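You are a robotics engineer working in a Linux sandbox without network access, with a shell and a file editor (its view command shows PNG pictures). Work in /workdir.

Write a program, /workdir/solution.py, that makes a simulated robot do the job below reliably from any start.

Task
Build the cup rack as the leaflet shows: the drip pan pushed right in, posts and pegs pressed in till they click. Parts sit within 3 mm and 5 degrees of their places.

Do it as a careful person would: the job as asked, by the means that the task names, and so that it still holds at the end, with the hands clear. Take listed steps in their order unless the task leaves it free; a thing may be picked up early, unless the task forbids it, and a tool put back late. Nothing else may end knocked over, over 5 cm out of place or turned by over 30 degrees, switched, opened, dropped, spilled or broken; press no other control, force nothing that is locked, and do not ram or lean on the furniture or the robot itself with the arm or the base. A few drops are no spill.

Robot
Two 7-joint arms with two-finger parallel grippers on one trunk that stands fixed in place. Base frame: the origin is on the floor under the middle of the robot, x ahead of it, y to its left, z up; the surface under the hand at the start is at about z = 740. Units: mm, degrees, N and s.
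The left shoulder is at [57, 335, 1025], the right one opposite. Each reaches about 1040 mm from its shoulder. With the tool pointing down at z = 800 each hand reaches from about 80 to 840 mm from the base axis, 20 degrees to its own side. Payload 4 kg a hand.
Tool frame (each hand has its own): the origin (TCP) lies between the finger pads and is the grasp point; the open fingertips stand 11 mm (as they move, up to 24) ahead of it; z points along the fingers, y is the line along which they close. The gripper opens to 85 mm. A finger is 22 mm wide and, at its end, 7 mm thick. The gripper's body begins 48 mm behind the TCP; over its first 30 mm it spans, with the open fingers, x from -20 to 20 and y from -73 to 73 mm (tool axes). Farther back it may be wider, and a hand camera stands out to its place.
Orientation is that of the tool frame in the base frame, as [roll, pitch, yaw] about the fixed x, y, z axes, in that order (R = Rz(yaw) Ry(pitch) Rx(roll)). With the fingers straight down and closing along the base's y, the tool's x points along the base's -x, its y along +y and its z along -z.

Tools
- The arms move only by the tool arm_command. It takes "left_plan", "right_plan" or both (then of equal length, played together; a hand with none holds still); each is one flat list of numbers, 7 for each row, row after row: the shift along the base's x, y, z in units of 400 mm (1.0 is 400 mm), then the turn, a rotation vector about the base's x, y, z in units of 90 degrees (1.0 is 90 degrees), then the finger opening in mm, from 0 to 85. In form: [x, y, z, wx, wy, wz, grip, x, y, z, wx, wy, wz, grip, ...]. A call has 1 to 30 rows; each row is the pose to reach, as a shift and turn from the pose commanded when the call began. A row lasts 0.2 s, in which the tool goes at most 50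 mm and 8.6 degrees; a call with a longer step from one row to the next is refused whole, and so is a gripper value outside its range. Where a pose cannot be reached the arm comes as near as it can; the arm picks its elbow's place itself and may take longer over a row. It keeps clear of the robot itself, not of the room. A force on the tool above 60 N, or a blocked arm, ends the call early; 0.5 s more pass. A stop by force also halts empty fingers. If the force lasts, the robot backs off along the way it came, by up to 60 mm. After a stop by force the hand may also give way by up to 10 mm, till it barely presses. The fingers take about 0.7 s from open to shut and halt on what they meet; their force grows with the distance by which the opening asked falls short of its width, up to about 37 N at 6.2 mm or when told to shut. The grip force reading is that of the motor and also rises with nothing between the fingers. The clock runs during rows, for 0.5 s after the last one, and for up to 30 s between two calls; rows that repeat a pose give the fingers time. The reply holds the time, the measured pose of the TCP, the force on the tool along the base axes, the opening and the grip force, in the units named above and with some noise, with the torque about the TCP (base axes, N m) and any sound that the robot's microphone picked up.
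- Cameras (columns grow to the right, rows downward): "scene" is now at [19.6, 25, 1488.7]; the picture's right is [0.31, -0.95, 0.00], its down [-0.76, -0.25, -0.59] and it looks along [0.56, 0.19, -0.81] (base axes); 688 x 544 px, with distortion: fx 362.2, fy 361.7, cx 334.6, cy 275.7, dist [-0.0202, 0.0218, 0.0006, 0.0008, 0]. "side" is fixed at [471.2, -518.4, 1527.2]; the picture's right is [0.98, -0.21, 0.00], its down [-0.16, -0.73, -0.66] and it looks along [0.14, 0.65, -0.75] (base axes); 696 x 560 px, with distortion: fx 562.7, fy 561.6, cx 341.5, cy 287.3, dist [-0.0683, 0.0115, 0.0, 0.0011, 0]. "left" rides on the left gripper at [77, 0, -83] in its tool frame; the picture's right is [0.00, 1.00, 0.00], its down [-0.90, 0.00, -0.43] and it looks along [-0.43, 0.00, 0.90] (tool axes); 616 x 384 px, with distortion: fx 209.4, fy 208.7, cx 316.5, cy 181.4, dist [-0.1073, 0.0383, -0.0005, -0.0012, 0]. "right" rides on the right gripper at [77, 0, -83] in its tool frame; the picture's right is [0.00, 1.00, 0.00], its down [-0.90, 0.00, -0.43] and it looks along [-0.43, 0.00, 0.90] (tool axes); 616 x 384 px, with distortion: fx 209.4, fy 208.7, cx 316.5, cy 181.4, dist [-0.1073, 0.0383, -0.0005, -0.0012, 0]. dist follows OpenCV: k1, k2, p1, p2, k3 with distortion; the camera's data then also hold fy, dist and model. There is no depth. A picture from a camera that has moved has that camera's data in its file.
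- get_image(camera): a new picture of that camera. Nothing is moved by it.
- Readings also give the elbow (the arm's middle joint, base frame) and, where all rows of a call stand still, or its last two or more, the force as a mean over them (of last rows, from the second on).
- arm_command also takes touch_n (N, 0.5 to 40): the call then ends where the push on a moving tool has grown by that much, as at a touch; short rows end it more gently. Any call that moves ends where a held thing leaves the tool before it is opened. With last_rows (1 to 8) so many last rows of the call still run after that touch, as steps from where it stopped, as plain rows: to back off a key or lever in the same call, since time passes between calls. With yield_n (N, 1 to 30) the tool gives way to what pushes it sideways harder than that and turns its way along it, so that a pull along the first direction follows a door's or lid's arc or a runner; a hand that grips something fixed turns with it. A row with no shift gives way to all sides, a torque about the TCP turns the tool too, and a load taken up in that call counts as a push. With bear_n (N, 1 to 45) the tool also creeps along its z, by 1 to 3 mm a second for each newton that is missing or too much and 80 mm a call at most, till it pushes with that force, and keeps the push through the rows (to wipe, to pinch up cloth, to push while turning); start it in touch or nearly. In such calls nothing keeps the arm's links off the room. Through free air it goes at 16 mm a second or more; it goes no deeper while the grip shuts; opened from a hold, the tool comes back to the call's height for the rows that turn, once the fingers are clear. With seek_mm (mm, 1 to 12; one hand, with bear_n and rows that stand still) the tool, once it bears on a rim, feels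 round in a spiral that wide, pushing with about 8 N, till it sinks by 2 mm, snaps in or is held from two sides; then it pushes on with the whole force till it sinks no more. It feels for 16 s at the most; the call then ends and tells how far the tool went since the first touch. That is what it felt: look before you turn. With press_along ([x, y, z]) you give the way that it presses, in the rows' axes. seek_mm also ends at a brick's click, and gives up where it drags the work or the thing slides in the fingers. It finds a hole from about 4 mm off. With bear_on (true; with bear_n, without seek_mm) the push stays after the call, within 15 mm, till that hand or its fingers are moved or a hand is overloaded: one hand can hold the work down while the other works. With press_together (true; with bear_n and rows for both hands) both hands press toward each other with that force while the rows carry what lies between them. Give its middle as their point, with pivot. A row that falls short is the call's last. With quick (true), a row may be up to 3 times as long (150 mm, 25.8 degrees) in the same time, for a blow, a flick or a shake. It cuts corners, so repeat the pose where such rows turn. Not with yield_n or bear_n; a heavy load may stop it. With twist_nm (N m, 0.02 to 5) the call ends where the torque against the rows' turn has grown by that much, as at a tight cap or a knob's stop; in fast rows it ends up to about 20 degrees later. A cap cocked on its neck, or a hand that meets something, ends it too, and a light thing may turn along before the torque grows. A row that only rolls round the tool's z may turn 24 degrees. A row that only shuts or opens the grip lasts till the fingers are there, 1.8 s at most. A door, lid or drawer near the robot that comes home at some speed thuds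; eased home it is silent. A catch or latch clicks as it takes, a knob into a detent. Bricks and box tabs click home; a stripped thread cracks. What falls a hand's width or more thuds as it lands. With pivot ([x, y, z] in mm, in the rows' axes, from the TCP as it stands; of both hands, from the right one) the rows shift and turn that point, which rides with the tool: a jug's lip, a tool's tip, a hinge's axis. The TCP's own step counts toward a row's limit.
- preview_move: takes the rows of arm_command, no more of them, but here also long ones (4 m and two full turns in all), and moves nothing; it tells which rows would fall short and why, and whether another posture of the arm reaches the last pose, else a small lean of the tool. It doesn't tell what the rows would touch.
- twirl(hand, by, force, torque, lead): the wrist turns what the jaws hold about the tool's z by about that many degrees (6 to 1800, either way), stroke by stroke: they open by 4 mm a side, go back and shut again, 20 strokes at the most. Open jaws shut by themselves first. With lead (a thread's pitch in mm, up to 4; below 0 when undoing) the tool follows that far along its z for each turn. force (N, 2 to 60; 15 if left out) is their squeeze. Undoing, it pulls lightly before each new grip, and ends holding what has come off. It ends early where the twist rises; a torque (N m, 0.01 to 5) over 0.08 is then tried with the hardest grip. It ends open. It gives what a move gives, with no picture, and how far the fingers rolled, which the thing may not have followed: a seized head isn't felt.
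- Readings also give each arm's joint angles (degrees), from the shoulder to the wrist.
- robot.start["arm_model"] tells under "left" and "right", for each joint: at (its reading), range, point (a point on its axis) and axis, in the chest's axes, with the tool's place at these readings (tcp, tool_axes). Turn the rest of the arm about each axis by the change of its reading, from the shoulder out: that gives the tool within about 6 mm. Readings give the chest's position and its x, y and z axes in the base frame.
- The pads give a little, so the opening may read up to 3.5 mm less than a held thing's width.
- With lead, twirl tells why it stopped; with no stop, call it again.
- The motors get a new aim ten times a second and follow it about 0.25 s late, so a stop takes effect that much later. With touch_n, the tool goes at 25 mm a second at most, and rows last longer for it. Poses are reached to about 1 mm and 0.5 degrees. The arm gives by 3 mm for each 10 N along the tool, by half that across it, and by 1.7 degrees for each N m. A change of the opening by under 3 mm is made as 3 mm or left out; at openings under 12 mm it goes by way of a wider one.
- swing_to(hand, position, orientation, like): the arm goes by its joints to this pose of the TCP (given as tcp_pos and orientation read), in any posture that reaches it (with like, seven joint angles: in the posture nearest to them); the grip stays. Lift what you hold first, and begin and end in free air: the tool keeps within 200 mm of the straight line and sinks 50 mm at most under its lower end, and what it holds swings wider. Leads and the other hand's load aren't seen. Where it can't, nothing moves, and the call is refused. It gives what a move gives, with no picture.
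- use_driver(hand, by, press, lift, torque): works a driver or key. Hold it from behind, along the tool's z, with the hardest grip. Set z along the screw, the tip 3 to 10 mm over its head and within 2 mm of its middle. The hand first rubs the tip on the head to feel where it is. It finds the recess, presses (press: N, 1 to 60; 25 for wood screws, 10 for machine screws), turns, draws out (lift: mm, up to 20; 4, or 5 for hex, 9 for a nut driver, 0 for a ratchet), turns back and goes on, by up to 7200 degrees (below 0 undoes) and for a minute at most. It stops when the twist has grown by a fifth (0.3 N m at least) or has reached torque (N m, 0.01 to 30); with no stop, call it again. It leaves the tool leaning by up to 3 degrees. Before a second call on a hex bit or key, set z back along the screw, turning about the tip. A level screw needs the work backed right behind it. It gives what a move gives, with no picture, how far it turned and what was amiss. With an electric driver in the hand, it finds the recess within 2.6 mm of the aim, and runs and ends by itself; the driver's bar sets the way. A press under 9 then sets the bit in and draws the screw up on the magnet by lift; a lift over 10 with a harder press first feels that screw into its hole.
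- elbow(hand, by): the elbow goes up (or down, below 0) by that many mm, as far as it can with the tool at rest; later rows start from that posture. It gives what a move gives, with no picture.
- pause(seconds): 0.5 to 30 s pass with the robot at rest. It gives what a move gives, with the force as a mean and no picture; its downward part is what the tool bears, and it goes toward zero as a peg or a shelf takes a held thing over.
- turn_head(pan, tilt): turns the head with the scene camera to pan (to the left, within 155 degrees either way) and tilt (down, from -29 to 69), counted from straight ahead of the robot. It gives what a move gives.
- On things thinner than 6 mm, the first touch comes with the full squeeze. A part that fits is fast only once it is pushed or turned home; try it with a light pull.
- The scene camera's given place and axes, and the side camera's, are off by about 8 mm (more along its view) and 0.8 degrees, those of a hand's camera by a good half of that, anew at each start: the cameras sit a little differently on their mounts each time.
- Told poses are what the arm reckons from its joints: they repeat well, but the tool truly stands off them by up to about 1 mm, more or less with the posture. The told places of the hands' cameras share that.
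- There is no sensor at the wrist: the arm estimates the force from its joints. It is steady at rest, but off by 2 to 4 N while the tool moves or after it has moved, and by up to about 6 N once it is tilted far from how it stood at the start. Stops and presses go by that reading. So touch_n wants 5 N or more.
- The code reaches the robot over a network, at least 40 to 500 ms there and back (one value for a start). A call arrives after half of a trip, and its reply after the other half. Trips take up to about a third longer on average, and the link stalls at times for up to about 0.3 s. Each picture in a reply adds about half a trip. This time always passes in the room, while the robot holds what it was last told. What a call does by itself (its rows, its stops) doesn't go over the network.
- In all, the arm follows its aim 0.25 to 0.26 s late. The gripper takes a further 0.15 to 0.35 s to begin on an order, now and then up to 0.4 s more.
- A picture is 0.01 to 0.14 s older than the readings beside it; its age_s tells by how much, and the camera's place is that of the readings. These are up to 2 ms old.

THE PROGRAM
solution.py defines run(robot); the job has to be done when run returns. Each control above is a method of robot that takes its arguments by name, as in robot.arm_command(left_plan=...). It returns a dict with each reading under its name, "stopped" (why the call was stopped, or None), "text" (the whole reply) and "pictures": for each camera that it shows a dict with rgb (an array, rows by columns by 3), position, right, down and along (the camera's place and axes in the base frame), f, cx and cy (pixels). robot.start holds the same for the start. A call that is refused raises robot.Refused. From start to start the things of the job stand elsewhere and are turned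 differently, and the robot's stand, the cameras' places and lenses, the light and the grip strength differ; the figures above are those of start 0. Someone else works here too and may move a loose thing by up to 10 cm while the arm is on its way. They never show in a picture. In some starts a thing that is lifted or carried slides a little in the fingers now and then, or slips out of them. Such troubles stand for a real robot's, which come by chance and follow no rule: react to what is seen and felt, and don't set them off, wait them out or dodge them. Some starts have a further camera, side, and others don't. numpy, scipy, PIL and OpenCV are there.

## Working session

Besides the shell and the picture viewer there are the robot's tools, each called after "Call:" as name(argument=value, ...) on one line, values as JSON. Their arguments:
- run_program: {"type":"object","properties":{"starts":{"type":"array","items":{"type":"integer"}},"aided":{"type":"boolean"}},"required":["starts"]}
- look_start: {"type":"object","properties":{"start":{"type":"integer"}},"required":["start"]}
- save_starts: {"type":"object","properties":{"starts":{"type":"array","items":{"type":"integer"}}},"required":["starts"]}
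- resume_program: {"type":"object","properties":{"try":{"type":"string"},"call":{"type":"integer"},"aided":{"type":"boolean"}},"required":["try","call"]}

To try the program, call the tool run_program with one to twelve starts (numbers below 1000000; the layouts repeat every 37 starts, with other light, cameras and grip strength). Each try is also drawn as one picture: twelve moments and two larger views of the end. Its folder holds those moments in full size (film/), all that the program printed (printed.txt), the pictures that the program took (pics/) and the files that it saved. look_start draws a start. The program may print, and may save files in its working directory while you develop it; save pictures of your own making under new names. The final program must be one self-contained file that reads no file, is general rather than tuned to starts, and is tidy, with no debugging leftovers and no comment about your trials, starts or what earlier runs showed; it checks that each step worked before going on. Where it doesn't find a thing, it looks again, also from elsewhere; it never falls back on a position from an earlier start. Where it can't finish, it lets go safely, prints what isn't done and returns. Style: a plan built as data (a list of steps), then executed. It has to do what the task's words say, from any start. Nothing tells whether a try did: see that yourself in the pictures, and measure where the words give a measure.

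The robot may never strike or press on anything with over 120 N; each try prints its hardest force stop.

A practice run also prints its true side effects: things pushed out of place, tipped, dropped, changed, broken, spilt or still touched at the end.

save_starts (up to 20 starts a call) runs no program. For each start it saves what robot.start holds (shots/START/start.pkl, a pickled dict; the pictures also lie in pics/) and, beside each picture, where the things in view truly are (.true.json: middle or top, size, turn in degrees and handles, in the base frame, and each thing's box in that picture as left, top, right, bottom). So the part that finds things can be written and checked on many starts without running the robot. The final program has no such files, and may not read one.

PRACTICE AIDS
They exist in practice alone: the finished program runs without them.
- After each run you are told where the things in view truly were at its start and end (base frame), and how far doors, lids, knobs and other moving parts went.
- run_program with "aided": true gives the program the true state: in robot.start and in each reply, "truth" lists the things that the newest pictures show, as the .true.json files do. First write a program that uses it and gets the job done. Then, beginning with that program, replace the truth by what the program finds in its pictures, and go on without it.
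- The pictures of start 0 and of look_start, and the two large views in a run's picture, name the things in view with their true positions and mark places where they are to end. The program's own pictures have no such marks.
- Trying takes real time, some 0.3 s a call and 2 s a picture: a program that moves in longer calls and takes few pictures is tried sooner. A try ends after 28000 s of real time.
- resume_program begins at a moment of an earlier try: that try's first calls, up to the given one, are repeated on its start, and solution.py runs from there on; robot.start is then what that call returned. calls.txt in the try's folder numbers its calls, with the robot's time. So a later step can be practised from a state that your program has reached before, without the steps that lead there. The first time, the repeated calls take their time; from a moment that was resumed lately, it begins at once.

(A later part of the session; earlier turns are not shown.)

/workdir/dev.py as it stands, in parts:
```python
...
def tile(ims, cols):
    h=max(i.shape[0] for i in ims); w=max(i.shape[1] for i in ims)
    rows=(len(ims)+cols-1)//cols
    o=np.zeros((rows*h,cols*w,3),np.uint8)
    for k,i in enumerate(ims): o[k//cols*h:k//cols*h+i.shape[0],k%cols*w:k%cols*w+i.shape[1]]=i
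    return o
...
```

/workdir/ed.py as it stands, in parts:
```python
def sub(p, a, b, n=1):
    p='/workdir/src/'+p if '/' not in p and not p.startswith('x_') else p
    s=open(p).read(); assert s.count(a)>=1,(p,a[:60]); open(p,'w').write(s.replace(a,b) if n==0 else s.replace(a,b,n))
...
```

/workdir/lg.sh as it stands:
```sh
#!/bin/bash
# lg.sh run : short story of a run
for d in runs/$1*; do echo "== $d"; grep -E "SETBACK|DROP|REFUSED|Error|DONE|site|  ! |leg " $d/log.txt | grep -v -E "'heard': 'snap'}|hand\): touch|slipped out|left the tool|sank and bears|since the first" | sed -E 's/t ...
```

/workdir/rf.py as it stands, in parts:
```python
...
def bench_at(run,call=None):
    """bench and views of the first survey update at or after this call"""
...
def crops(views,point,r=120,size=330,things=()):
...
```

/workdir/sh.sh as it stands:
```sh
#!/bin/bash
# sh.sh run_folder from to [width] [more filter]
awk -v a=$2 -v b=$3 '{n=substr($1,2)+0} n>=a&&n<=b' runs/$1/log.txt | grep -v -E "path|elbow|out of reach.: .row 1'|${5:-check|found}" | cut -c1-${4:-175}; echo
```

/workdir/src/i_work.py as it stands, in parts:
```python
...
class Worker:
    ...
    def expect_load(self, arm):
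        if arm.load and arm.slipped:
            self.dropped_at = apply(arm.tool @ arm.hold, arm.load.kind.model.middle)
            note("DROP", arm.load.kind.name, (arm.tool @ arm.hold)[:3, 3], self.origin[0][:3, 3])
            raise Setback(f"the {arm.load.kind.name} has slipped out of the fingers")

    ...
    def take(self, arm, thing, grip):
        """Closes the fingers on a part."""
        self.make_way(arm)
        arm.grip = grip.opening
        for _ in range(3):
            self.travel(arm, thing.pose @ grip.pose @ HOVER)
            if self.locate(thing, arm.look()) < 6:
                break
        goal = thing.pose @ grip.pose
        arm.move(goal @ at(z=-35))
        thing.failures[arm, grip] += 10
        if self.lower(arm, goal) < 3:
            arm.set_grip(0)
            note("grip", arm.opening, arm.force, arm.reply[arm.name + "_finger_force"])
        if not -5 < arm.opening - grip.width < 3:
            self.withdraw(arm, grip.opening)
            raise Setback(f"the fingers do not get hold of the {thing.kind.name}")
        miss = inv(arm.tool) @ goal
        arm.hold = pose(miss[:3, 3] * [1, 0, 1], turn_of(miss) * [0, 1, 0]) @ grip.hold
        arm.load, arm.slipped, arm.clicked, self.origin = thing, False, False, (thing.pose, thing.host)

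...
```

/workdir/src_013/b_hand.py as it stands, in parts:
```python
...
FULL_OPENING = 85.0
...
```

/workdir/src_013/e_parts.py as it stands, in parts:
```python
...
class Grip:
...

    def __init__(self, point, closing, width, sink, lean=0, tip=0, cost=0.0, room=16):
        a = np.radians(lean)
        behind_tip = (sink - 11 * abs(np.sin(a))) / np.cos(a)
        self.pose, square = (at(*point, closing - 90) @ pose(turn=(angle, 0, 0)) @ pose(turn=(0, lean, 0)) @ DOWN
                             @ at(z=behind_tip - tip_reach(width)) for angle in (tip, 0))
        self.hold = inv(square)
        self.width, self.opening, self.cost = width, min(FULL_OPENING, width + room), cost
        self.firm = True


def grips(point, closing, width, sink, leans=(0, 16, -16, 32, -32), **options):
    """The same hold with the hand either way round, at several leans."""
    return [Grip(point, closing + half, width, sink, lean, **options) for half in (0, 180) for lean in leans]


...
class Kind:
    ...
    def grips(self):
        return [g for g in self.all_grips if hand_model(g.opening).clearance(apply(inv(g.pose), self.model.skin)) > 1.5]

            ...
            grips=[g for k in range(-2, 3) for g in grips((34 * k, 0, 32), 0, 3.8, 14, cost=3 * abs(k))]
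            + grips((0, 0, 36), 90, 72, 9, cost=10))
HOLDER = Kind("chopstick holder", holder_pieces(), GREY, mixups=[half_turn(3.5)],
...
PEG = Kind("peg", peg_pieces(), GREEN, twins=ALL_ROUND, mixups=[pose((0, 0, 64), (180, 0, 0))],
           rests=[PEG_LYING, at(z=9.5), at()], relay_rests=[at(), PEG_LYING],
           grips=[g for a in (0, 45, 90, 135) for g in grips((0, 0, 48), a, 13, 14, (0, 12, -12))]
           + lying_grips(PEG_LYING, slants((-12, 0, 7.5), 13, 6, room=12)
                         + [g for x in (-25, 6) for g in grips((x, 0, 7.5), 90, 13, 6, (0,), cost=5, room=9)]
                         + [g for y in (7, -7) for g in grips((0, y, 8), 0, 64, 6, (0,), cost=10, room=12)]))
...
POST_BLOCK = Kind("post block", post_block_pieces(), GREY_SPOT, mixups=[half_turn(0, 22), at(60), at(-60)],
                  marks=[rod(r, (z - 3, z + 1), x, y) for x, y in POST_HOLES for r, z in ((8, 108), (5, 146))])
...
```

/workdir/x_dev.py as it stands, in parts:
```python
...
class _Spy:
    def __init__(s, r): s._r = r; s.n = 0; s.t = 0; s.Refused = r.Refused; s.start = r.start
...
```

```bash
cd /workdir && ./lg.sh 016; ./sh.sh 016_start0 66 150 150 "check|travel" | head -90
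```

```text
== runs/016_start0

  #21 site 14 [400 120] -140 | base .drip .
  #64 X saucer comb is not in the fingers as it should be | .
  #176 X saucer comb does not go in | 
  #216 X no saucer comb is to be seen | ^^^^^
#67 125s lower [0.0 -0.6 0.1] [-0.6 1.6 -0.5]
#92 160s   measure post 0.70 0 [0.5 0.0 0.0 -0.0 0.1 0.0]
#92 160s   measure post 0.68 0 [0.0 -0.2 -0.0 -0.0 -0.1 0.0]
#92 160s   measure post 0.65 0 [-0.1 0.1 -0.0 0.1 0.1 0.0]
#92 160s   measure post 0.66 0 [-0.1 0.3 -0.0 0.3 -0.2 0.0]
#92 160s   measure divider 0.72 0 [-0.0 0.2 0.0 0.0 0.0 -0.0]
#92 160s found saucer comb [866.8 615.5 740.0] 31.02 [0.0 0.0 1.0]
#92 160s found peg [477.9 -97.3 749.9] -145.46 [1.0 0.0 -0.1]
#92 160s leg saucer comb 29.45 left [-6.4 0.0 46.3] 32.00 0
#98 179s locate saucer comb 0.82 [-1.0 0.8 0.0 0.0 0.0 0.1]
#100 183s lower [1.1 0.5 2.8] [-2.3 -0.5 -1.9]
#101 185s grip 72.00 [-2.3 0.3 -0.7] 36.60
#103 186s hold saucer comb 0.79 0 0.79 [1.0 0.2 -0.0] [-0.1 0.2 0.1] 71.60
#103 186s       true-est [0.6 0.6 -0.3] tilt 0/0.0 yaw -0.1
#103 186s vantage 120.03 516.31
#106 193s hold saucer comb 0.40 2 0.57 [-3.3 -0.0 4.4] [-0.0 -0.2 0.1] 68.40
#106 193s       true-est [-2.6 -2.7 -1.0] tilt 2/0.6 yaw -0.1
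#106 193s locate base 0.82 [-0.1 0.7 0.0 -0.0 0.0 -0.1]
#109 200s lower [0.1 0.4 0.3] [0.8 -1.2 -0.7]
#110 200s hold saucer comb 0.57 0 0.57 [-0.1 -0.1 -0.2] [0.0 -0.1 0.0] 68.40
#110 200s       true-est [-3.3 -1.7 -0.3] tilt 1/0.2 yaw 0.1
#110 200s locate base 0.73 [0.5 0.3 0.0 -0.0 0.0 0.2]
#112 203s   ! stopped in row 4 (left hand): touch 
#112 203s lower [0.5 -0.2 -27.6] [0.1 -1.0 2.6]
#113 204s   ! stopped in row 3 (left hand): touch 
#113 204s lower [0.3 -0.1 -27.7] [0.5 -0.9 2.1]
#113 204s enter 27.68 [0.0 0.0 0.0] [0.5 -0.9 2.1] False
#115 206s lower [0.1 0.6 0.1] [-0.7 -1.2 0.2]
#116 206s hold saucer comb 0.54 0 0.54 [0.3 0.2 -0.0] [0.0 0.1 -0.1] 68.00
#116 206s       true-est [-3.3 -2.7 -0.7] tilt 1/0.2 yaw -0.1
#116 206s locate base 0.79 [0.2 -0.2 0.0 -0.0 0.0 -0.1]
#118 209s   ! stopped in row 6 (left hand): touch 
#118 209s lower [-0.5 0.1 -16.5] [-1.7 -0.8 2.7]
#119 210s   ! stopped in row 3 (left hand): touch 
#119 210s lower [-0.6 0.1 -16.5] [-1.9 -1.0 2.7]
#119 210s enter 16.46 [0.0 0.0 0.0] [-1.9 -1.0 2.7] False
#121 212s lower [-0.3 -0.3 0.5] [-2.1 -2.8 0.5]
#122 212s hold saucer comb 0.37 11 0.58 [4.8 0.2 2.6] [0.7 7.6 -0.1] 67.30
#122 212s       true-est [-3.0 -3.0 -1.2] tilt 9/8.0 yaw -0.6
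#122 212s locate base 0.72 [-0.1 -0.3 0.0 -0.0 0.0 0.0]
#124 215s   ! stopped in row 6 (left hand): touch 
#124 215s lower [-0.6 0.0 -17.7] [-0.9 3.4 0.8]
#125 216s   ! stopped in row 3 (left hand): touch 
#125 216s lower [-0.2 0.4 -17.6] [0.0 2.1 0.7]
#125 216s enter 17.56 [1.8 0.0 0.0] [0.0 2.1 0.7] False
#128 220s   ! stopped in row 6 (left hand): touch 
#128 220s lower [0.1 -0.5 -17.2] [0.3 0.2 1.0]
#129 221s   ! stopped in row 3 (left hand): touch 
#129 221s lower [0.2 -0.5 -17.2] [0.3 0.1 0.6]
#129 221s enter 17.16 [0.6 1.7 0.0] [0.3 0.1 0.6] False
#132 224s   ! stopped in row 6 (left hand): touch 
#132 224s lower [-0.0 0.3 -17.5] [0.3 0.3 0.4]
#133 226s   ! stopped in row 3 (left hand): touch 
#133 226s lower [0.1 0.4 -17.7] [0.0 0.1 -0.3]
#133 226s enter 17.66 [-1.5 1.1 0.0] [0.0 0.1 -0.3] False
#136 229s   ! stopped in row 6 (left hand): touch 
#136 229s lower [-2.0 -0.9 -23.2] [1.1 4.9 16.5]
#137 230s   ! stopped in row 2 (left hand): touch 
#137 230s lower [-5.9 -1.4 -30.2] [1.2 2.7 12.0]
#137 230s enter 30.14 [-1.5 -1.1 0.0] [1.2 2.7 12.0] False
#140 233s   ! stopped in row 3 (left hand): touch 
#140 233s lower [-0.1 -0.3 -30.9] [-1.0 -0.3 0.7]
#141 234s   ! stopped in row 3 (left hand): touch 
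#141 234s lower [-0.1 -0.3 -30.8] [-0.8 -0.2 0.4]
#141 234s enter 30.76 [0.6 -1.7 0.0] [-0.8 -0.2 0.4] False
#143 236s lower [-0.7 0.5 0.0] [-0.6 -0.2 0.4]
#144 236s hold saucer comb 0.40 12 0.61 [5.3 -2.2 1.9] [1.6 9.1 0.6] 0.00
#144 236s       true-est [-12.8 -6.2 -17.8] tilt 9/9.4 yaw -0.3
#144 236s locate base 0.66 [-0.2 0.0 0.0 -0.0 0.0 -0.1]
#146 238s   ! stopped in row 3 (left hand): touch 
#146 238s lower [0.2 -0.2 -32.8] [0.7 -1.5 -0.2]
#147 239s   ! stopped in row 3 (left hand): touch 
#147 239s lower [0.1 0.0 -32.8] [0.8 -1.4 -0.1]
#147 239s enter 32.79 [3.6 0.0 0.0] [0.8 -1.4 -0.1] False
#150 242s   ! stopped in row 3 (left hand): touch 
#150 242s lower [-0.5 -0.5 -32.4] [-0.6 -0.5 0.6]
```

```bash
cd /workdir && cat runs/01[2-6]*/log.txt | awk '/ grip /{g=$4; f=$NF; getline; if ($3=="hold") {k=$4; print k, int(g/8)*8, g}}' | sort -k1,1 -k2,2n -k3,3n | awk '{k=$1" "$2; if(k!=p){if(p)print p, n, a, b; p=k; n=0; a=$3}; n++; b=$3} END{print p,n,a,b}'; cat runs/01[2-6]*/log.txt | awk '/ hold (saucer|divider|drip|chop|base)/{print $4, $NF}' | sort | uniq -c | awk '$3<8{printf "%s:%s(%s) ", substr($2,1,4), $3, $1}'; cat ed.py; cat rf.py | head -60
```

```text
base 0 18 2.70 3.10
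carrying 8 12 11.90 12.20
chopstick 0 9 2.80 2.90
chopstick 40 9 45.90 46.00
divider 0 9 2.70 2.90
drip 0 10 2.70 5.10
drip 32 2 39.90 39.90
drip 40 15 40.00 40.10
peg 8 44 12.70 13.00
peg 56 1 63.80 63.80
peg 64 1 64.00 64.00
post 8 36 12.20 12.50
saucer 0 11 0.00 5.20
saucer 64 3 70.40 71.90
saucer 72 1 72.00 72.00
upper 16 8 19.10 19.40
base:2.70(4) base:2.80(9) base:2.90(16) base:3.00(2) base:3.20(3) chop:2.80(11) chop:2.90(15) chop:3.20(1) chop:3.60(1) divi:2.70(6) divi:2.80(6) divi:2.90(15) drip:2.70(1) drip:2.80(5) drip:2.90(3) drip:3.10(2) drip:3.20(7) drip:4.80(1) drip:5.10(1) sauc:0.00(5) sauc:4.00(18) sauc:4.10(9) sauc:4.20(3) def sub(p, a, b, n=1):
    p='/workdir/src/'+p if '/' not in p and not p.startswith('x_') else p
    s=open(p).read(); assert s.count(a)>=1,(p,a[:60]); open(p,'w').write(s.replace(a,b) if n==0 else s.replace(a,b,n))
def cut(p, a, z, b):
    p='/workdir/src/'+p if '/' not in p and not p.startswith('x_') else p
    s=open(p).read(); i=s.index(a); j=s.index(z,i) if z else len(s); open(p,'w').write(s[:i]+b+s[j:])
"""rf.py RUN call[,call..] [size] : overlay of the best fit of each member kind made after those calls (red before, yellow after)"""
from dev import *
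G=src('a_geom','b_hand','c_vision','d_arm','e_parts','f_search','g_bench'); globals().update(G)
def fits(run):
    f=open(f'runs/{run}/fits.pkl','rb'); out=[]
    while True:
        try: out.append(pickle.load(f))
        except EOFError: return out
def picfiles(run): return [p for p in sorted(glob.glob(f'runs/{run}/pics/*.png'),key=lambda p:int(p.split('/')[-1].split('_')[0])) if '/000_' not in p]
def load(run,d):
    pics=picfiles(run)
    m=lambda L:[(G[n].model,T) for n,T in L if n]
    vs=[]
    for n,cam,tool,op,ld in d['views']:
        v=View(loadpic(pics[n]),tool,op); v.camera=cam; v.load=m(ld); vs.append(v)
    return m(d['members']),vs,m(d['others'])
def draw(v,members,motion,others,label,size=620):
    uv=[np.vstack([v.project(apply(M@T,v.edge_points(m,M@T,[(a,M@U) for a,U in members if U is not T]+others)[0])) for m,T in members]) for M in (np.eye(4),motion)]
    if not len(uv[1]): return overlay(v.rgb,[],size,label=label,box=[(0,0),(616,384)])
    return overlay(v.rgb,uv,size,25,label,cols=((0,0,255),(0,255,255)))
class _A: pass
def bench_at(run,call=None):
    """bench and views of the first survey update at or after this call"""
    ns=sorted(int(f.split('bench')[-1][:-4]) for f in glob.glob(f'runs/{run}/bench*.pkl')); n=ns[-1] if call is None else min(k for k in ns if k>=call)
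    ths,top,clutter,vs=pickle.load(open(f'runs/{run}/bench{n}.pkl','rb')); KINDS={k.name:k for k in G.values() if isinstance(k,Kind)}
    b=Bench(); b.top,b.clutter=top,clutter; b.things=[Thing(KINDS[k],T) for k,T,h in ths]
    for t,(k,T,h) in zip(b.things,ths): t.host=b.things[h] if h is not None else None
    pics=picfiles(run); arms={}; views=[]
    for num,name,cam,tool,op,wood in vs:
        v=View(loadpic(pics[num]),tool,op); v.camera=cam; v.arm=arms.setdefault(name,_A()); v.arm.wood=wood; v.arm.name=name; v.number=num; views.append(v)
    return b,views
def crops(views,point,r=120,size=330,things=()):
    ims=[]
    for v in views:
        loc=apply(inv(v.camera),point); uv=v.pixels(loc)
        if loc[2]<20 or not v.inside(uv,10): continue
        px=r*v.focal[0]/loc[2]; k=size/(2*px); M=np.array([[k,0,size/2-k*uv[0]],[0,k,size/2-k*uv[1]]])
        im=cv2.warpAffine(v.rgb[:,:,::-1],M,(size,size),flags=cv2.INTER_CUBIC)
        for m,T in things:
            for q in v.project(apply(T,v.edge_points(m,T)[0]))@M[:,:2].T+M[:,2]: cv2.circle(im,tuple(map(int,q)),1,(0,255,255),-1)
        cv2.putText(im,str(v.number),(3,14),0,.5,(0,255,255),1); ims.append((norm(loc),im))
    return [im for _,im in sorted(ims,key=lambda e:e[0])]
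if __name__=='__main__':
    ims=[]; args=sys.argv[1:]; size=int(args.pop()) if len(args)%2 else 420
    for run,calls in zip(args[::2],args[1::2]):
        best={}
        for d in fits(run):
            key=(d['call'],d['members'][0][0])
            if d['call'] in map(int,calls.split(',')) and (key not in best or d['score']>best[key]['score']): best[key]=d
        for d in best.values():
            me,vs,ot=load(run,d); ims.append(draw(vs[-1],me,d['motion'],ot,f"#{d['call']} {d['members'][0][0]} {d['score']:.2f}",size))
    cv2.imwrite('v/a.png',tile(ims,3 if len(ims)>4 else 2))
```

```bash
cd /workdir && python3 - <<'E'
from ed import *
sub('e_parts.py','def __init__(self, point, closing, width, sink, lean=0, tip=0, cost=0.0, room=16):','def __init__(self, point, closing, width, sink, lean=0, tip=0, cost=0.0, room=16, firm=True):')
sub('e_parts.py','''        self.width, self.opening, self.cost = width, min(FULL_OPENING, width + room), cost
        self.firm = True
''','''        self.width, self.opening, self.cost, self.firm = width, min(FULL_OPENING, width + room), cost, firm
''')
sub('e_parts.py','grips((0, 0, 36), 90, 72, 9, cost=10))','grips((0, 0, 36), 90, 72, 9, cost=10, firm=False))')
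sub('i_work.py','if not -5 < arm.opening - grip.width < 3:','if not -min(3, grip.width / 2) < arm.opening - grip.width < 3:')
sub('i_work.py','''        if arm.load and arm.slipped:
''','''        arm.slipped |= arm.opening < 1
        if arm.load and arm.slipped:
''')
E
./mk.sh x_dev.py
```

```text
1992 solution.py
```

Call:
run_program(starts=[0,6,14,20,29,36], aided=true)

```text
start 0: the program ran to its end; ended at 933 s after 513 calls; force stops 0; side effects: none; picture: runs/017_start0/film.png
truly, at the start (base frame, mm): cup rack base middle [553.0, 250.0, 768.0], turned -135.0 degrees; drip pan middle [724.0, -65.0, 755.0], turned -90.0 degrees; saucer comb middle [807.0, 556.0, 763.0], turned 22.0 degrees; chopstick holder middle [775.0, -207.0, 780.0], turned 83.0 degrees; divider middle [488.0, 34.0, 789.0], turned -97.0 degrees; upper tier middle [572.0, 607.0, 752.0], turned 85.0 degrees; carrying bar middle [718.0, 361.0, 757.0], turned 178.0 degrees; carrying bar middle [746.0, 188.0, 757.0], turned 5.0 degrees; rack post middle [599.0, -38.0, 816.0], turned 93.0 degrees; rack post middle [602.0, -98.0, 816.0], turned 93.0 degrees; rack post middle [605.0, -158.0, 816.0], turned 93.0 degrees; rack post middle [609.0, -218.0, 816.0], turned 93.0 degrees; cup peg middle [479.0, -68.0, 748.0], turned 54.0 degrees; cup peg middle [451.0, -114.0, 748.0], turned 139.0 degrees; cup peg middle [473.0, -195.0, 748.0], turned -166.0 degrees; post block middle [582.0, -129.0, 752.0], turned -87.0 degrees
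truly, at the end (base frame, mm): cup rack base middle [403.0, 117.0, 768.0], turned -140.0 degrees; drip pan middle [393.0, 128.0, 759.0], turned -140.0 degrees; saucer comb middle [403.0, 117.0, 791.0], turned -141.0 degrees; chopstick holder middle [310.0, 41.0, 785.0], turned -140.0 degrees; divider middle [308.0, 38.0, 794.0], turned 39.0 degrees; upper tier middle [402.0, 116.0, 893.0], turned -140.0 degrees; carrying bar middle [718.0, 361.0, 757.0], turned 178.0 degrees; carrying bar middle [746.0, 188.0, 757.0], turned 5.0 degrees; rack post middle [523.0, 141.0, 848.0], turned 40.0 degrees; rack post middle [357.0, 3.0, 848.0], turned 40.0 degrees; rack post middle [283.0, 92.0, 848.0], turned 40.0 degrees; rack post middle [448.0, 230.0, 848.0], turned 40.0 degrees; cup peg middle [479.0, -68.0, 748.0], turned 54.0 degrees; cup peg middle [451.0, -114.0, 748.0], turned 139.0 degrees; cup peg middle [473.0, -195.0, 748.0], turned -166.0 degrees; sealing ring middle [544.0, -445.0, 754.0], turned 90.0 degrees
Not done: upper tier
Not done: peg
Not done: peg
Not done: peg
Not done: carrying bar
Not done: carrying bar

start 6: the program ran to its end; ended at 1039 s after 538 calls; force stops 0; side effects: none; picture: runs/017_start6/film.png
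truly, at the start (base frame, mm): cup rack base middle [480.0, 190.0, 768.0], turned 153.0 degrees; drip pan middle [712.0, -130.0, 755.0], turned -93.0 degrees; saucer comb middle [856.0, 511.0, 763.0], turned -179.0 degrees; chopstick holder middle [891.0, -203.0, 780.0], turned -75.0 degrees; divider middle [543.0, 14.0, 789.0], turned -61.0 degrees; upper tier middle [538.0, 436.0, 752.0], turned -165.0 degrees; carrying bar middle [686.0, 202.0, 757.0], turned -179.0 degrees; carrying bar middle [755.0, 81.0, 757.0], turned 170.0 degrees; rack post middle [589.0, -85.0, 816.0], turned 89.0 degrees; rack post middle [588.0, -145.0, 816.0], turned 89.0 degrees; rack post middle [586.0, -205.0, 816.0], turned 89.0 degrees; rack post middle [585.0, -265.0, 816.0], turned 89.0 degrees; cup peg middle [516.0, -83.0, 748.0], turned 13.0 degrees; cup peg middle [450.0, -102.0, 748.0], turned -143.0 degrees; cup peg middle [459.0, -154.0, 748.0], turned 56.0 degrees; post block middle [565.0, -174.0, 752.0], turned -91.0 degrees
truly, at the end (base frame, mm): cup rack base middle [401.0, 97.0, 768.0], turned -140.0 degrees; drip pan middle [391.0, 109.0, 759.0], turned -140.0 degrees; saucer comb middle [401.0, 97.0, 791.0], turned 40.0 degrees; chopstick holder middle [310.0, 20.0, 785.0], turned -140.0 degrees; divider middle [306.0, 17.0, 794.0], turned -140.0 degrees; upper tier middle [401.0, 97.0, 893.0], turned 40.0 degrees; carrying bar middle [686.0, 202.0, 757.0], turned -179.0 degrees; carrying bar middle [755.0, 81.0, 757.0], turned 170.0 degrees; rack post middle [281.0, 72.0, 848.0], turned 40.0 degrees; rack post middle [521.0, 122.0, 848.0], turned 40.0 degrees; rack post middle [356.0, -17.0, 848.0], turned 40.0 degrees; rack post middle [447.0, 211.0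, 848.0], turned 70.0 degrees; cup peg middle [516.0, -83.0, 748.0], turned 13.0 degrees; cup peg middle [450.0, -102.0, 748.0], turned -143.0 degrees; cup peg middle [459.0, -154.0, 748.0], turned 56.0 degrees; sealing ring middle [544.0, -495.0, 754.0], turned 90.0 degrees
Not done: upper tier
Not done: peg
Not done: peg
Not done: peg
Not done: carrying bar
Not done: carrying bar

start 14: the program ran to its end; ended at 930 s after 460 calls; force stops 0; side effects: none; picture: runs/017_start14/film.png
truly, at the start (base frame, mm): cup rack base middle [714.0, 255.0, 768.0], turned -97.0 degrees; drip pan middle [790.0, -93.0, 755.0], turned 1.0 degrees; saucer comb middle [848.0, 587.0, 763.0], turned 2.0 degrees; chopstick holder middle [744.0, -218.0, 780.0], turned -92.0 degrees; divider middle [600.0, 82.0, 789.0], turned -89.0 degrees; upper tier middle [591.0, 555.0, 752.0], turned -34.0 degrees; carrying bar middle [466.0, 269.0, 757.0], turned -65.0 degrees; carrying bar middle [727.0, 37.0, 757.0], turned 85.0 degrees; rack post middle [611.0, -63.0, 816.0], turned 58.0 degrees; rack post middle [580.0, -114.0, 816.0], turned 58.0 degrees; rack post middle [548.0, -165.0, 816.0], turned 58.0 degrees; rack post middle [517.0, -216.0, 816.0], turned 58.0 degrees; cup peg middle [525.0, 0.0, 748.0], turned 58.0 degrees; cup peg middle [493.0, -102.0, 748.0], turned 169.0 degrees; cup peg middle [465.0, -138.0, 748.0], turned 157.0 degrees; post block middle [545.0, -128.0, 752.0], turned -122.0 degrees
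truly, at the end (base frame, mm): cup rack base middle [339.0, 140.0, 768.0], turned 90.0 degrees; drip pan middle [354.0, 139.0, 759.0], turned 90.0 degrees; saucer comb middle [339.0, 139.0, 791.0], turned 90.0 degrees; chopstick holder middle [338.0, 259.0, 785.0], turned 90.0 degrees; divider middle [337.0, 263.0, 794.0], turned -90.0 degrees; upper tier middle [339.0, 140.0, 893.0], turned -90.0 degrees; carrying bar middle [352.0, -140.0, 757.0], turned 180.0 degrees; carrying bar middle [727.0, 37.0, 757.0], turned 85.0 degrees; rack post middle [281.0, 248.0, 848.0], turned -90.0 degrees; rack post middle [281.0, 32.0, 848.0], turned -90.0 degrees; rack post middle [397.0, 248.0, 848.0], turned -106.0 degrees; rack post middle [397.0, 32.0, 848.0], turned -90.0 degrees; cup peg middle [339.0, 200.0, 919.0], turned -122.0 degrees; cup peg middle [493.0, -102.0, 748.0], turned 169.0 degrees; cup peg middle [465.0, -138.0, 748.0], turned 157.0 degrees; sealing ring middle [594.0, -445.0, 754.0], turned 90.0 degrees
Not done: peg
Not done: peg
Not done: carrying bar
Not done: carrying bar

start 20: the program ran to its end; ended at 933 s after 477 calls; force stops 1, the hardest at 74 N; side effects: none; picture: runs/017_start20/film.png
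truly, at the start (base frame, mm): cup rack base middle [533.0, 282.0, 768.0], turned -94.0 degrees; drip pan middle [749.0, -76.0, 755.0], turned 8.0 degrees; saucer comb middle [870.0, 566.0, 763.0], turned 180.0 degrees; chopstick holder middle [834.0, -235.0, 780.0], turned -76.0 degrees; divider middle [652.0, 150.0, 789.0], turned -94.0 degrees; upper tier middle [569.0, 555.0, 752.0], turned -3.0 degrees; carrying bar middle [742.0, 434.0, 757.0], turned 178.0 degrees; carrying bar middle [711.0, 266.0, 757.0], turned -151.0 degrees; rack post middle [616.0, -24.0, 816.0], turned 83.0 degrees; rack post middle [608.0, -83.0, 816.0], turned 83.0 degrees; rack post middle [601.0, -143.0, 816.0], turned 83.0 degrees; rack post middle [593.0, -202.0, 816.0], turned 83.0 degrees; cup peg middle [465.0, -69.0, 748.0], turned 148.0 degrees; cup peg middle [473.0, -124.0, 748.0], turned -130.0 degrees; cup peg middle [464.0, -207.0, 748.0], turned -54.0 degrees; post block middle [583.0, -110.0, 752.0], turned -97.0 degrees
truly, at the end (base frame, mm): cup rack base middle [335.0, 120.0, 768.0], turned 80.0 degrees; drip pan middle [350.0, 118.0, 759.0], turned 80.0 degrees; saucer comb middle [336.0, 120.0, 791.0], turned -100.0 degrees; chopstick holder middle [354.0, 238.0, 785.0], turned 80.0 degrees; divider middle [354.0, 241.0, 794.0], turned -100.0 degrees; upper tier middle [336.0, 120.0, 893.0], turned -100.0 degrees; carrying bar middle [742.0, 434.0, 757.0], turned 178.0 degrees; carrying bar middle [711.0, 266.0, 757.0], turned -151.0 degrees; rack post middle [296.0, 236.0, 848.0], turned -112.0 degrees; rack post middle [260.0, 23.0, 848.0], turned -88.0 degrees; rack post middle [410.0, 217.0, 848.0], turned -100.0 degrees; rack post middle [374.0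, 4.0, 848.0], turned -99.0 degrees; cup peg middle [465.0, -69.0, 748.0], turned 148.0 degrees; cup peg middle [473.0, -124.0, 748.0], turned -130.0 degrees; cup peg middle [464.0, -207.0, 748.0], turned -54.0 degrees; sealing ring middle [544.0, -445.0, 754.0], turned 90.0 degrees
solution.py:859: RuntimeWarning: overflow encountered in multiply
  return cv2.distanceTransform(mask, cv2.DIST_L2, 5) * CELL <= margin
Not done: upper tier
Not done: peg
Not done: peg
Not done: peg
Not done: carrying bar
Not done: carrying bar

start 29: the program ran to its end; ended at 1051 s after 477 calls; force stops 0; side effects: none; picture: runs/017_start29/film.png
truly, at the start (base frame, mm): cup rack base middle [474.0, 268.0, 768.0], turned -7.0 degrees; drip pan middle [750.0, -53.0, 755.0], turned -87.0 degrees; saucer comb middle [771.0, 489.0, 763.0], turned -89.0 degrees; chopstick holder middle [785.0, -219.0, 780.0], turned -96.0 degrees; divider middle [562.0, 98.0, 789.0], turned -107.0 degrees; upper tier middle [588.0, 591.0, 752.0], turned 73.0 degrees; carrying bar middle [687.0, 231.0, 757.0], turned 80.0 degrees; carrying bar middle [695.0, 124.0, 757.0], turned -39.0 degrees; rack post middle [641.0, 0.0, 816.0], turned 90.0 degrees; rack post middle [641.0, -60.0, 816.0], turned 90.0 degrees; rack post middle [641.0, -120.0, 816.0], turned 90.0 degrees; rack post middle [641.0, -180.0, 816.0], turned 90.0 degrees; cup peg middle [509.0, -27.0, 748.0], turned -155.0 degrees; cup peg middle [557.0, -80.0, 748.0], turned 142.0 degrees; cup peg middle [488.0, -111.0, 748.0], turned -151.0 degrees; slotted block middle [562.0, 98.0, 752.0], turned -107.0 degrees
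truly, at the end (base frame, mm): cup rack base middle [424.0, 139.0, 768.0], turned -131.0 degrees; drip pan middle [412.0, 149.0, 759.0], turned -131.0 degrees; saucer comb middle [423.0, 139.0, 791.0], turned -131.0 degrees; chopstick holder middle [346.0, 48.0, 785.0], turned -131.0 degrees; divider middle [344.0, 44.0, 794.0], turned 49.0 degrees; upper tier middle [424.0, 140.0, 893.0], turned -131.0 degrees; carrying bar middle [687.0, 231.0, 757.0], turned 80.0 degrees; carrying bar middle [695.0, 124.0, 757.0], turned -39.0 degrees; rack post middle [538.0, 183.0, 848.0], turned 49.0 degrees; rack post middle [397.0, 20.0, 848.0], turned 50.0 degrees; rack post middle [309.0, 95.0, 848.0], turned 50.0 degrees; rack post middle [450.0, 259.0, 848.0], turned 49.0 degrees; cup peg middle [509.0, -27.0, 748.0], turned -155.0 degrees; cup peg middle [557.0, -80.0, 748.0], turned 142.0 degrees; cup peg middle [488.0, -111.0, 748.0], turned -151.0 degrees; sealing ring middle [594.0, -445.0, 754.0], turned 90.0 degrees
Not done: upper tier
Not done: peg
Not done: peg
Not done: peg
Not done: carrying bar
Not done: carrying bar

start 36: the program ran to its end; ended at 1653 s after 890 calls; force stops 0; side effects: none; picture: runs/017_start36/film.png
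truly, at the start (base frame, mm): cup rack base middle [624.0, 283.0, 768.0], turned -89.0 degrees; drip pan middle [838.0, -38.0, 755.0], turned -180.0 degrees; saucer comb middle [745.0, 674.0, 763.0], turned 81.0 degrees; chopstick holder middle [731.0, -175.0, 780.0], turned -89.0 degrees; divider middle [488.0, 172.0, 789.0], turned -83.0 degrees; upper tier middle [464.0, 583.0, 752.0], turned 67.0 degrees; carrying bar middle [749.0, 436.0, 757.0], turned 10.0 degrees; carrying bar middle [454.0, 350.0, 757.0], turned 130.0 degrees; rack post middle [623.0, 33.0, 816.0], turned 88.0 degrees; rack post middle [620.0, -27.0, 816.0], turned 88.0 degrees; rack post middle [618.0, -87.0, 816.0], turned 88.0 degrees; rack post middle [616.0, -147.0, 816.0], turned 88.0 degrees; cup peg middle [509.0, 29.0, 748.0], turned -163.0 degrees; cup peg middle [521.0, -52.0, 748.0], turned 113.0 degrees; cup peg middle [537.0, -120.0, 748.0], turned -151.0 degrees; water filter base middle [614.0, -635.0, 764.0], turned -90.0 degrees
truly, at the end (base frame, mm): cup rack base middle [276.0, -200.0, 768.0], turned 90.0 degrees; drip pan middle [291.0, -201.0, 759.0], turned 90.0 degrees; saucer comb middle [276.0, -199.0, 791.0], turned -90.0 degrees; chopstick holder middle [277.0, -80.0, 785.0], turned 90.0 degrees; divider middle [277.0, -77.0, 794.0], turned -90.0 degrees; upper tier middle [276.0, -200.0, 893.0], turned 90.0 degrees; carrying bar middle [275.0, -308.0, 922.0], turned 90.0 degrees; carrying bar middle [277.0, -93.0, 922.0], turned 90.0 degrees; rack post middle [217.0, -307.0, 848.0], turned 30.0 degrees; rack post middle [219.0, -91.0, 848.0], turned -98.0 degrees; rack post middle [333.0, -308.0, 848.0], turned 60.0 degrees; rack post middle [335.0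, -92.0, 848.0], turned -80.0 degrees; cup peg middle [276.0, -140.0, 919.0], turned 101.0 degrees; cup peg middle [276.0, -200.0, 919.0], turned 79.0 degrees; cup peg middle [275.0, -261.0, 919.0], turned -174.0 degrees; water filter base middle [614.0, -635.0, 764.0], turned -90.0 degrees
```

```bash
cd /workdir; ./lg.sh 017
```

```text
== runs/017_start0

  #21 site 14 [400 120] -140 | base .
  #44 DROP drip pan [724 -65 761] [724 -65 740] | .drip .sauc .chop .divi .post .post .post .post .
  #240 X base is not where it was | .^.^.^.^.^.^.^
== runs/017_start14

  #21 site 48 [340 140] 90 | base ..drip ..sauc .chop .divi .post .post .post .post .uppe ...peg .
  #300 X no way peg | .^.^.^.^.^.^.^
== runs/017_start20

  #21 site 12 [340 120] 80 | base .drip ..sauc .chop .divi .post .post .post .post .
  #222 X base is not where it was | .^.^.^.^.^.
  #445 DROP upper tier [334 118 926] [335 119 881] | 
  #476 ! (left hand): the force on the tool passed its limit at 74 N (the readings are from after the stop);  | 
  #476 X left hand does not get to its place | 
== runs/017_start29

  #21 site 36 [420 140] -130 | base ..drip .sauc .chop .divi .post .post .post .post .
  #208 DROP upper tier [539 369 865] [587 590 740] | .
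  #246 DROP upper tier [411 344 930] [540 394 740] | .
  #291 X base is not where it was | .^.^.^.^.^
== runs/017_start36

  #23 site 31 [280 -200] 90 | base .
  #48 DROP drip pan [728 37 903] [839 -37 740] | .drip .sauc .chop .divi .post .post .post .post .
  #243 X base is not where it was | .^.^.^.^.^.uppe ..peg .
  #518 X fingers do not get hold of the peg | .^.^.^.^.^.^...peg ...peg .carr ..carr 
== runs/017_start6

  #21 site 13 [400 100] -140 | base ..
  #54 ! reach (row 24: joint 4 at its end (1 is at the shoulder); short by 7 mm and 7 degrees)'} | 
  #55 ! reach (row 1: joint 4 at its end (1 is at the shoulder); short by 5 mm and 3 degrees)'} | 
  #56 REFUSED swing_to it found no way there; nothing moved | 
  #57 ! reach (row 1: joint 4 at its end (1 is at the shoulder); short by 7 mm and 5 degrees)'} | 
  #57 X right hand does not get to its place | ..drip ..sauc .chop .divi .post .post .post .post .
  #277 X base is not where it was | .^.^.^.^.^.^.^
```

```bash
cd /workdir && ./sh.sh 017_start0 228 242 150; ./sh.sh 017_start14 296 302 150 "check|measure"
```

```text
#228 418s hold upper tier 0.78 0 0.78 [0.1 0.1 -0.5] [-0.0 0.1 -0.0] 19.10
#228 418s       true-est [-0.4 -0.1 -0.8] tilt 0/0.1 yaw -0.0
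#228 418s vantage 0.00 113.84
#229 423s travel left [322.3 116.9 1006.9] (1.36 0.62) [74.2 7.7 40.6 107.7 -5.8 66.9 -70.9]
#230 423s hold upper tier 0.74 0 0.74 [0.1 -0.1 -0.1] [0.0 -0.0 -0.0] 19.10
#230 423s       true-est [0.3 0.5 -0.8] tilt 1/0.8 yaw 0.4
#230 423s locate base 0.71 [-0.5 -0.8 0.0 -0.0 -0.0 -0.1]
#232 426s travel left [401.8 116.0 980.1] (1.00 0.43) [62.4 18.7 40.6 100.9 -13.2 65.0 -57.6]
#233 428s lower [-0.2 0.3 0.0] [-0.4 -0.1 -1.0]
#234 428s hold upper tier 0.74 0 0.74 [0.0 -0.0 -0.0] [0.0 -0.0 -0.0] 19.10
#234 428s       true-est [0.3 0.4 -1.0] tilt 0/0.1 yaw -0.4
#236 431s lower [-0.7 -0.2 -0.7] [-0.5 0.6 0.9]
#236 431s enter 0.72 [0.0 0.0 0.0] [-0.5 0.6 0.9] False
#237 434s press [-3.4 1.0 9.1] False
#240 437s locate base 0.35 [0.3 -0.1 0.0 0.0 -0.0 0.0]
#240 437s SETBACK the base is not where it was

#296 611s lower [-0.3 -0.6 -5.1] [0.5 -1.1 7.5]
#296 611s enter 5.09 [0.0 0.0 0.0] [0.5 -1.1 7.5] False
#297 613s   ! None {'heard': 'snap'}
#297 613s press [-1.9 -4.4 25.3] True
#300 617s locate upper tier 0.78 [-0.1 1.1 -0.0 -0.0 0.0 -0.0]
#300 617s seated peg 0.69 [0.1 -0.2 0.0] 0.44
#300 617s    DONE peg true-est [-0.4 -1.1 0.1] tilt 1/0.5 | host true-est [0.0 -1.0 -0.0] tilt 0/0.2 yaw 0.2
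#300 617s leg peg 1000.00 right [0.0 0.0 58.5] 93.00 0
#300 617s SETBACK there is no way to bring the peg to its place
#301 628s travel right [380.0 -230.0 1010.0] (0.69 0.24) [-6.5 8.0 -26.7 106.0 3.9 67.1 158.4]
```

```bash
cd /workdir && cat t18.py | head -40; python3 - <<'E'
from rf import *
b,views=bench_at('017_start14',310)
ims=crops(views,np.array([480,-120,750.]),110,420,[(t.kind.model,t.pose) for t in b.things if t.kind in (PEG,POST_BLOCK)])
cv2.imwrite('v/a.png',tile(ims[:3],3))
E
./sh.sh 017_start36 512 520 150 "measure|check|found"
```

```text
from t12 import *
import rf
def real_bench(run,call=0):
    rb,vs=rf.bench_at(run,call); b=Bench(); b.top,b.clutter=rb.top,rb.clutter
    b.things=[Thing(off.KINDS[t.kind.name],t.pose) for t in rb.things]
    for t,u in zip(b.things,rb.things): t.host=b.things[rb.things.index(u.host)] if u.host else None
    return b,vs
if __name__=='__main__':
  run=sys.argv[1]; k=int(run.split('start')[1])%37; kind=G[sys.argv[2]]
  w=W(k); b,vs=real_bench(run,int(sys.argv[3]) if len(sys.argv)>3 else 0)
  if run=='013_start18': b.things.append(Thing(HOLDER,at(930,-208,740,27))); b.clutter[footprint(HOLDER.model,at(930,-208,740,27),14)]=0
  for th in b.all(kind):
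    cloud=b.cloud([th]); print(th.pose[:3,3].round(),round(yaw_of(th.pose)),'gap',[round(t.kind.model.clearance(apply(inv(t.pose)@th.pose,kind.model.skin)),1) for t in b.all(POST_BLOCK)])
    rows=[]
    for arm in w.arms:
        tools=np.array([th.pose@g.pose for g in kind.grips]); rc=reach_costs(arm,tools)
        for g,T,r in zip(kind.grips,tools,rc):
            if r<NO_WAY: rows.append((round(r+room_cost(T,g.opening,cloud)+g.cost),round(r),arm.name,g.pose[:3,3].round().tolist(),round(lean_of(T))))
    for r in sorted(rows)[:3]: print('  ',r)
  h=b.heights(); im=np.dstack([np.clip(h*1.5,0,255),np.clip(b.clutter*1.5,0,255),b.top*70]).astype(np.uint8)
  cv2.imwrite(f'v/h{k}.png',cv2.resize(im[::-1,::-1],None,fx=2.4,fy=2.4,interpolation=0))
#512 953s travel left [515.7 -57.0 826.0] (0.68 0.25) [57.7 54.4 36.9 69.7 -32.2 66.2 -58.3]
#513 953s locate peg 0.65 [-0.1 0.4 -0.0 0.0 -0.0 -0.3]
#515 957s lower [0.4 0.3 0.6] [0.1 -0.7 0.6]
#516 958s grip 17.70 [0.4 -1.2 0.1] 25.70
#518 961s SETBACK the fingers do not get hold of the peg
```

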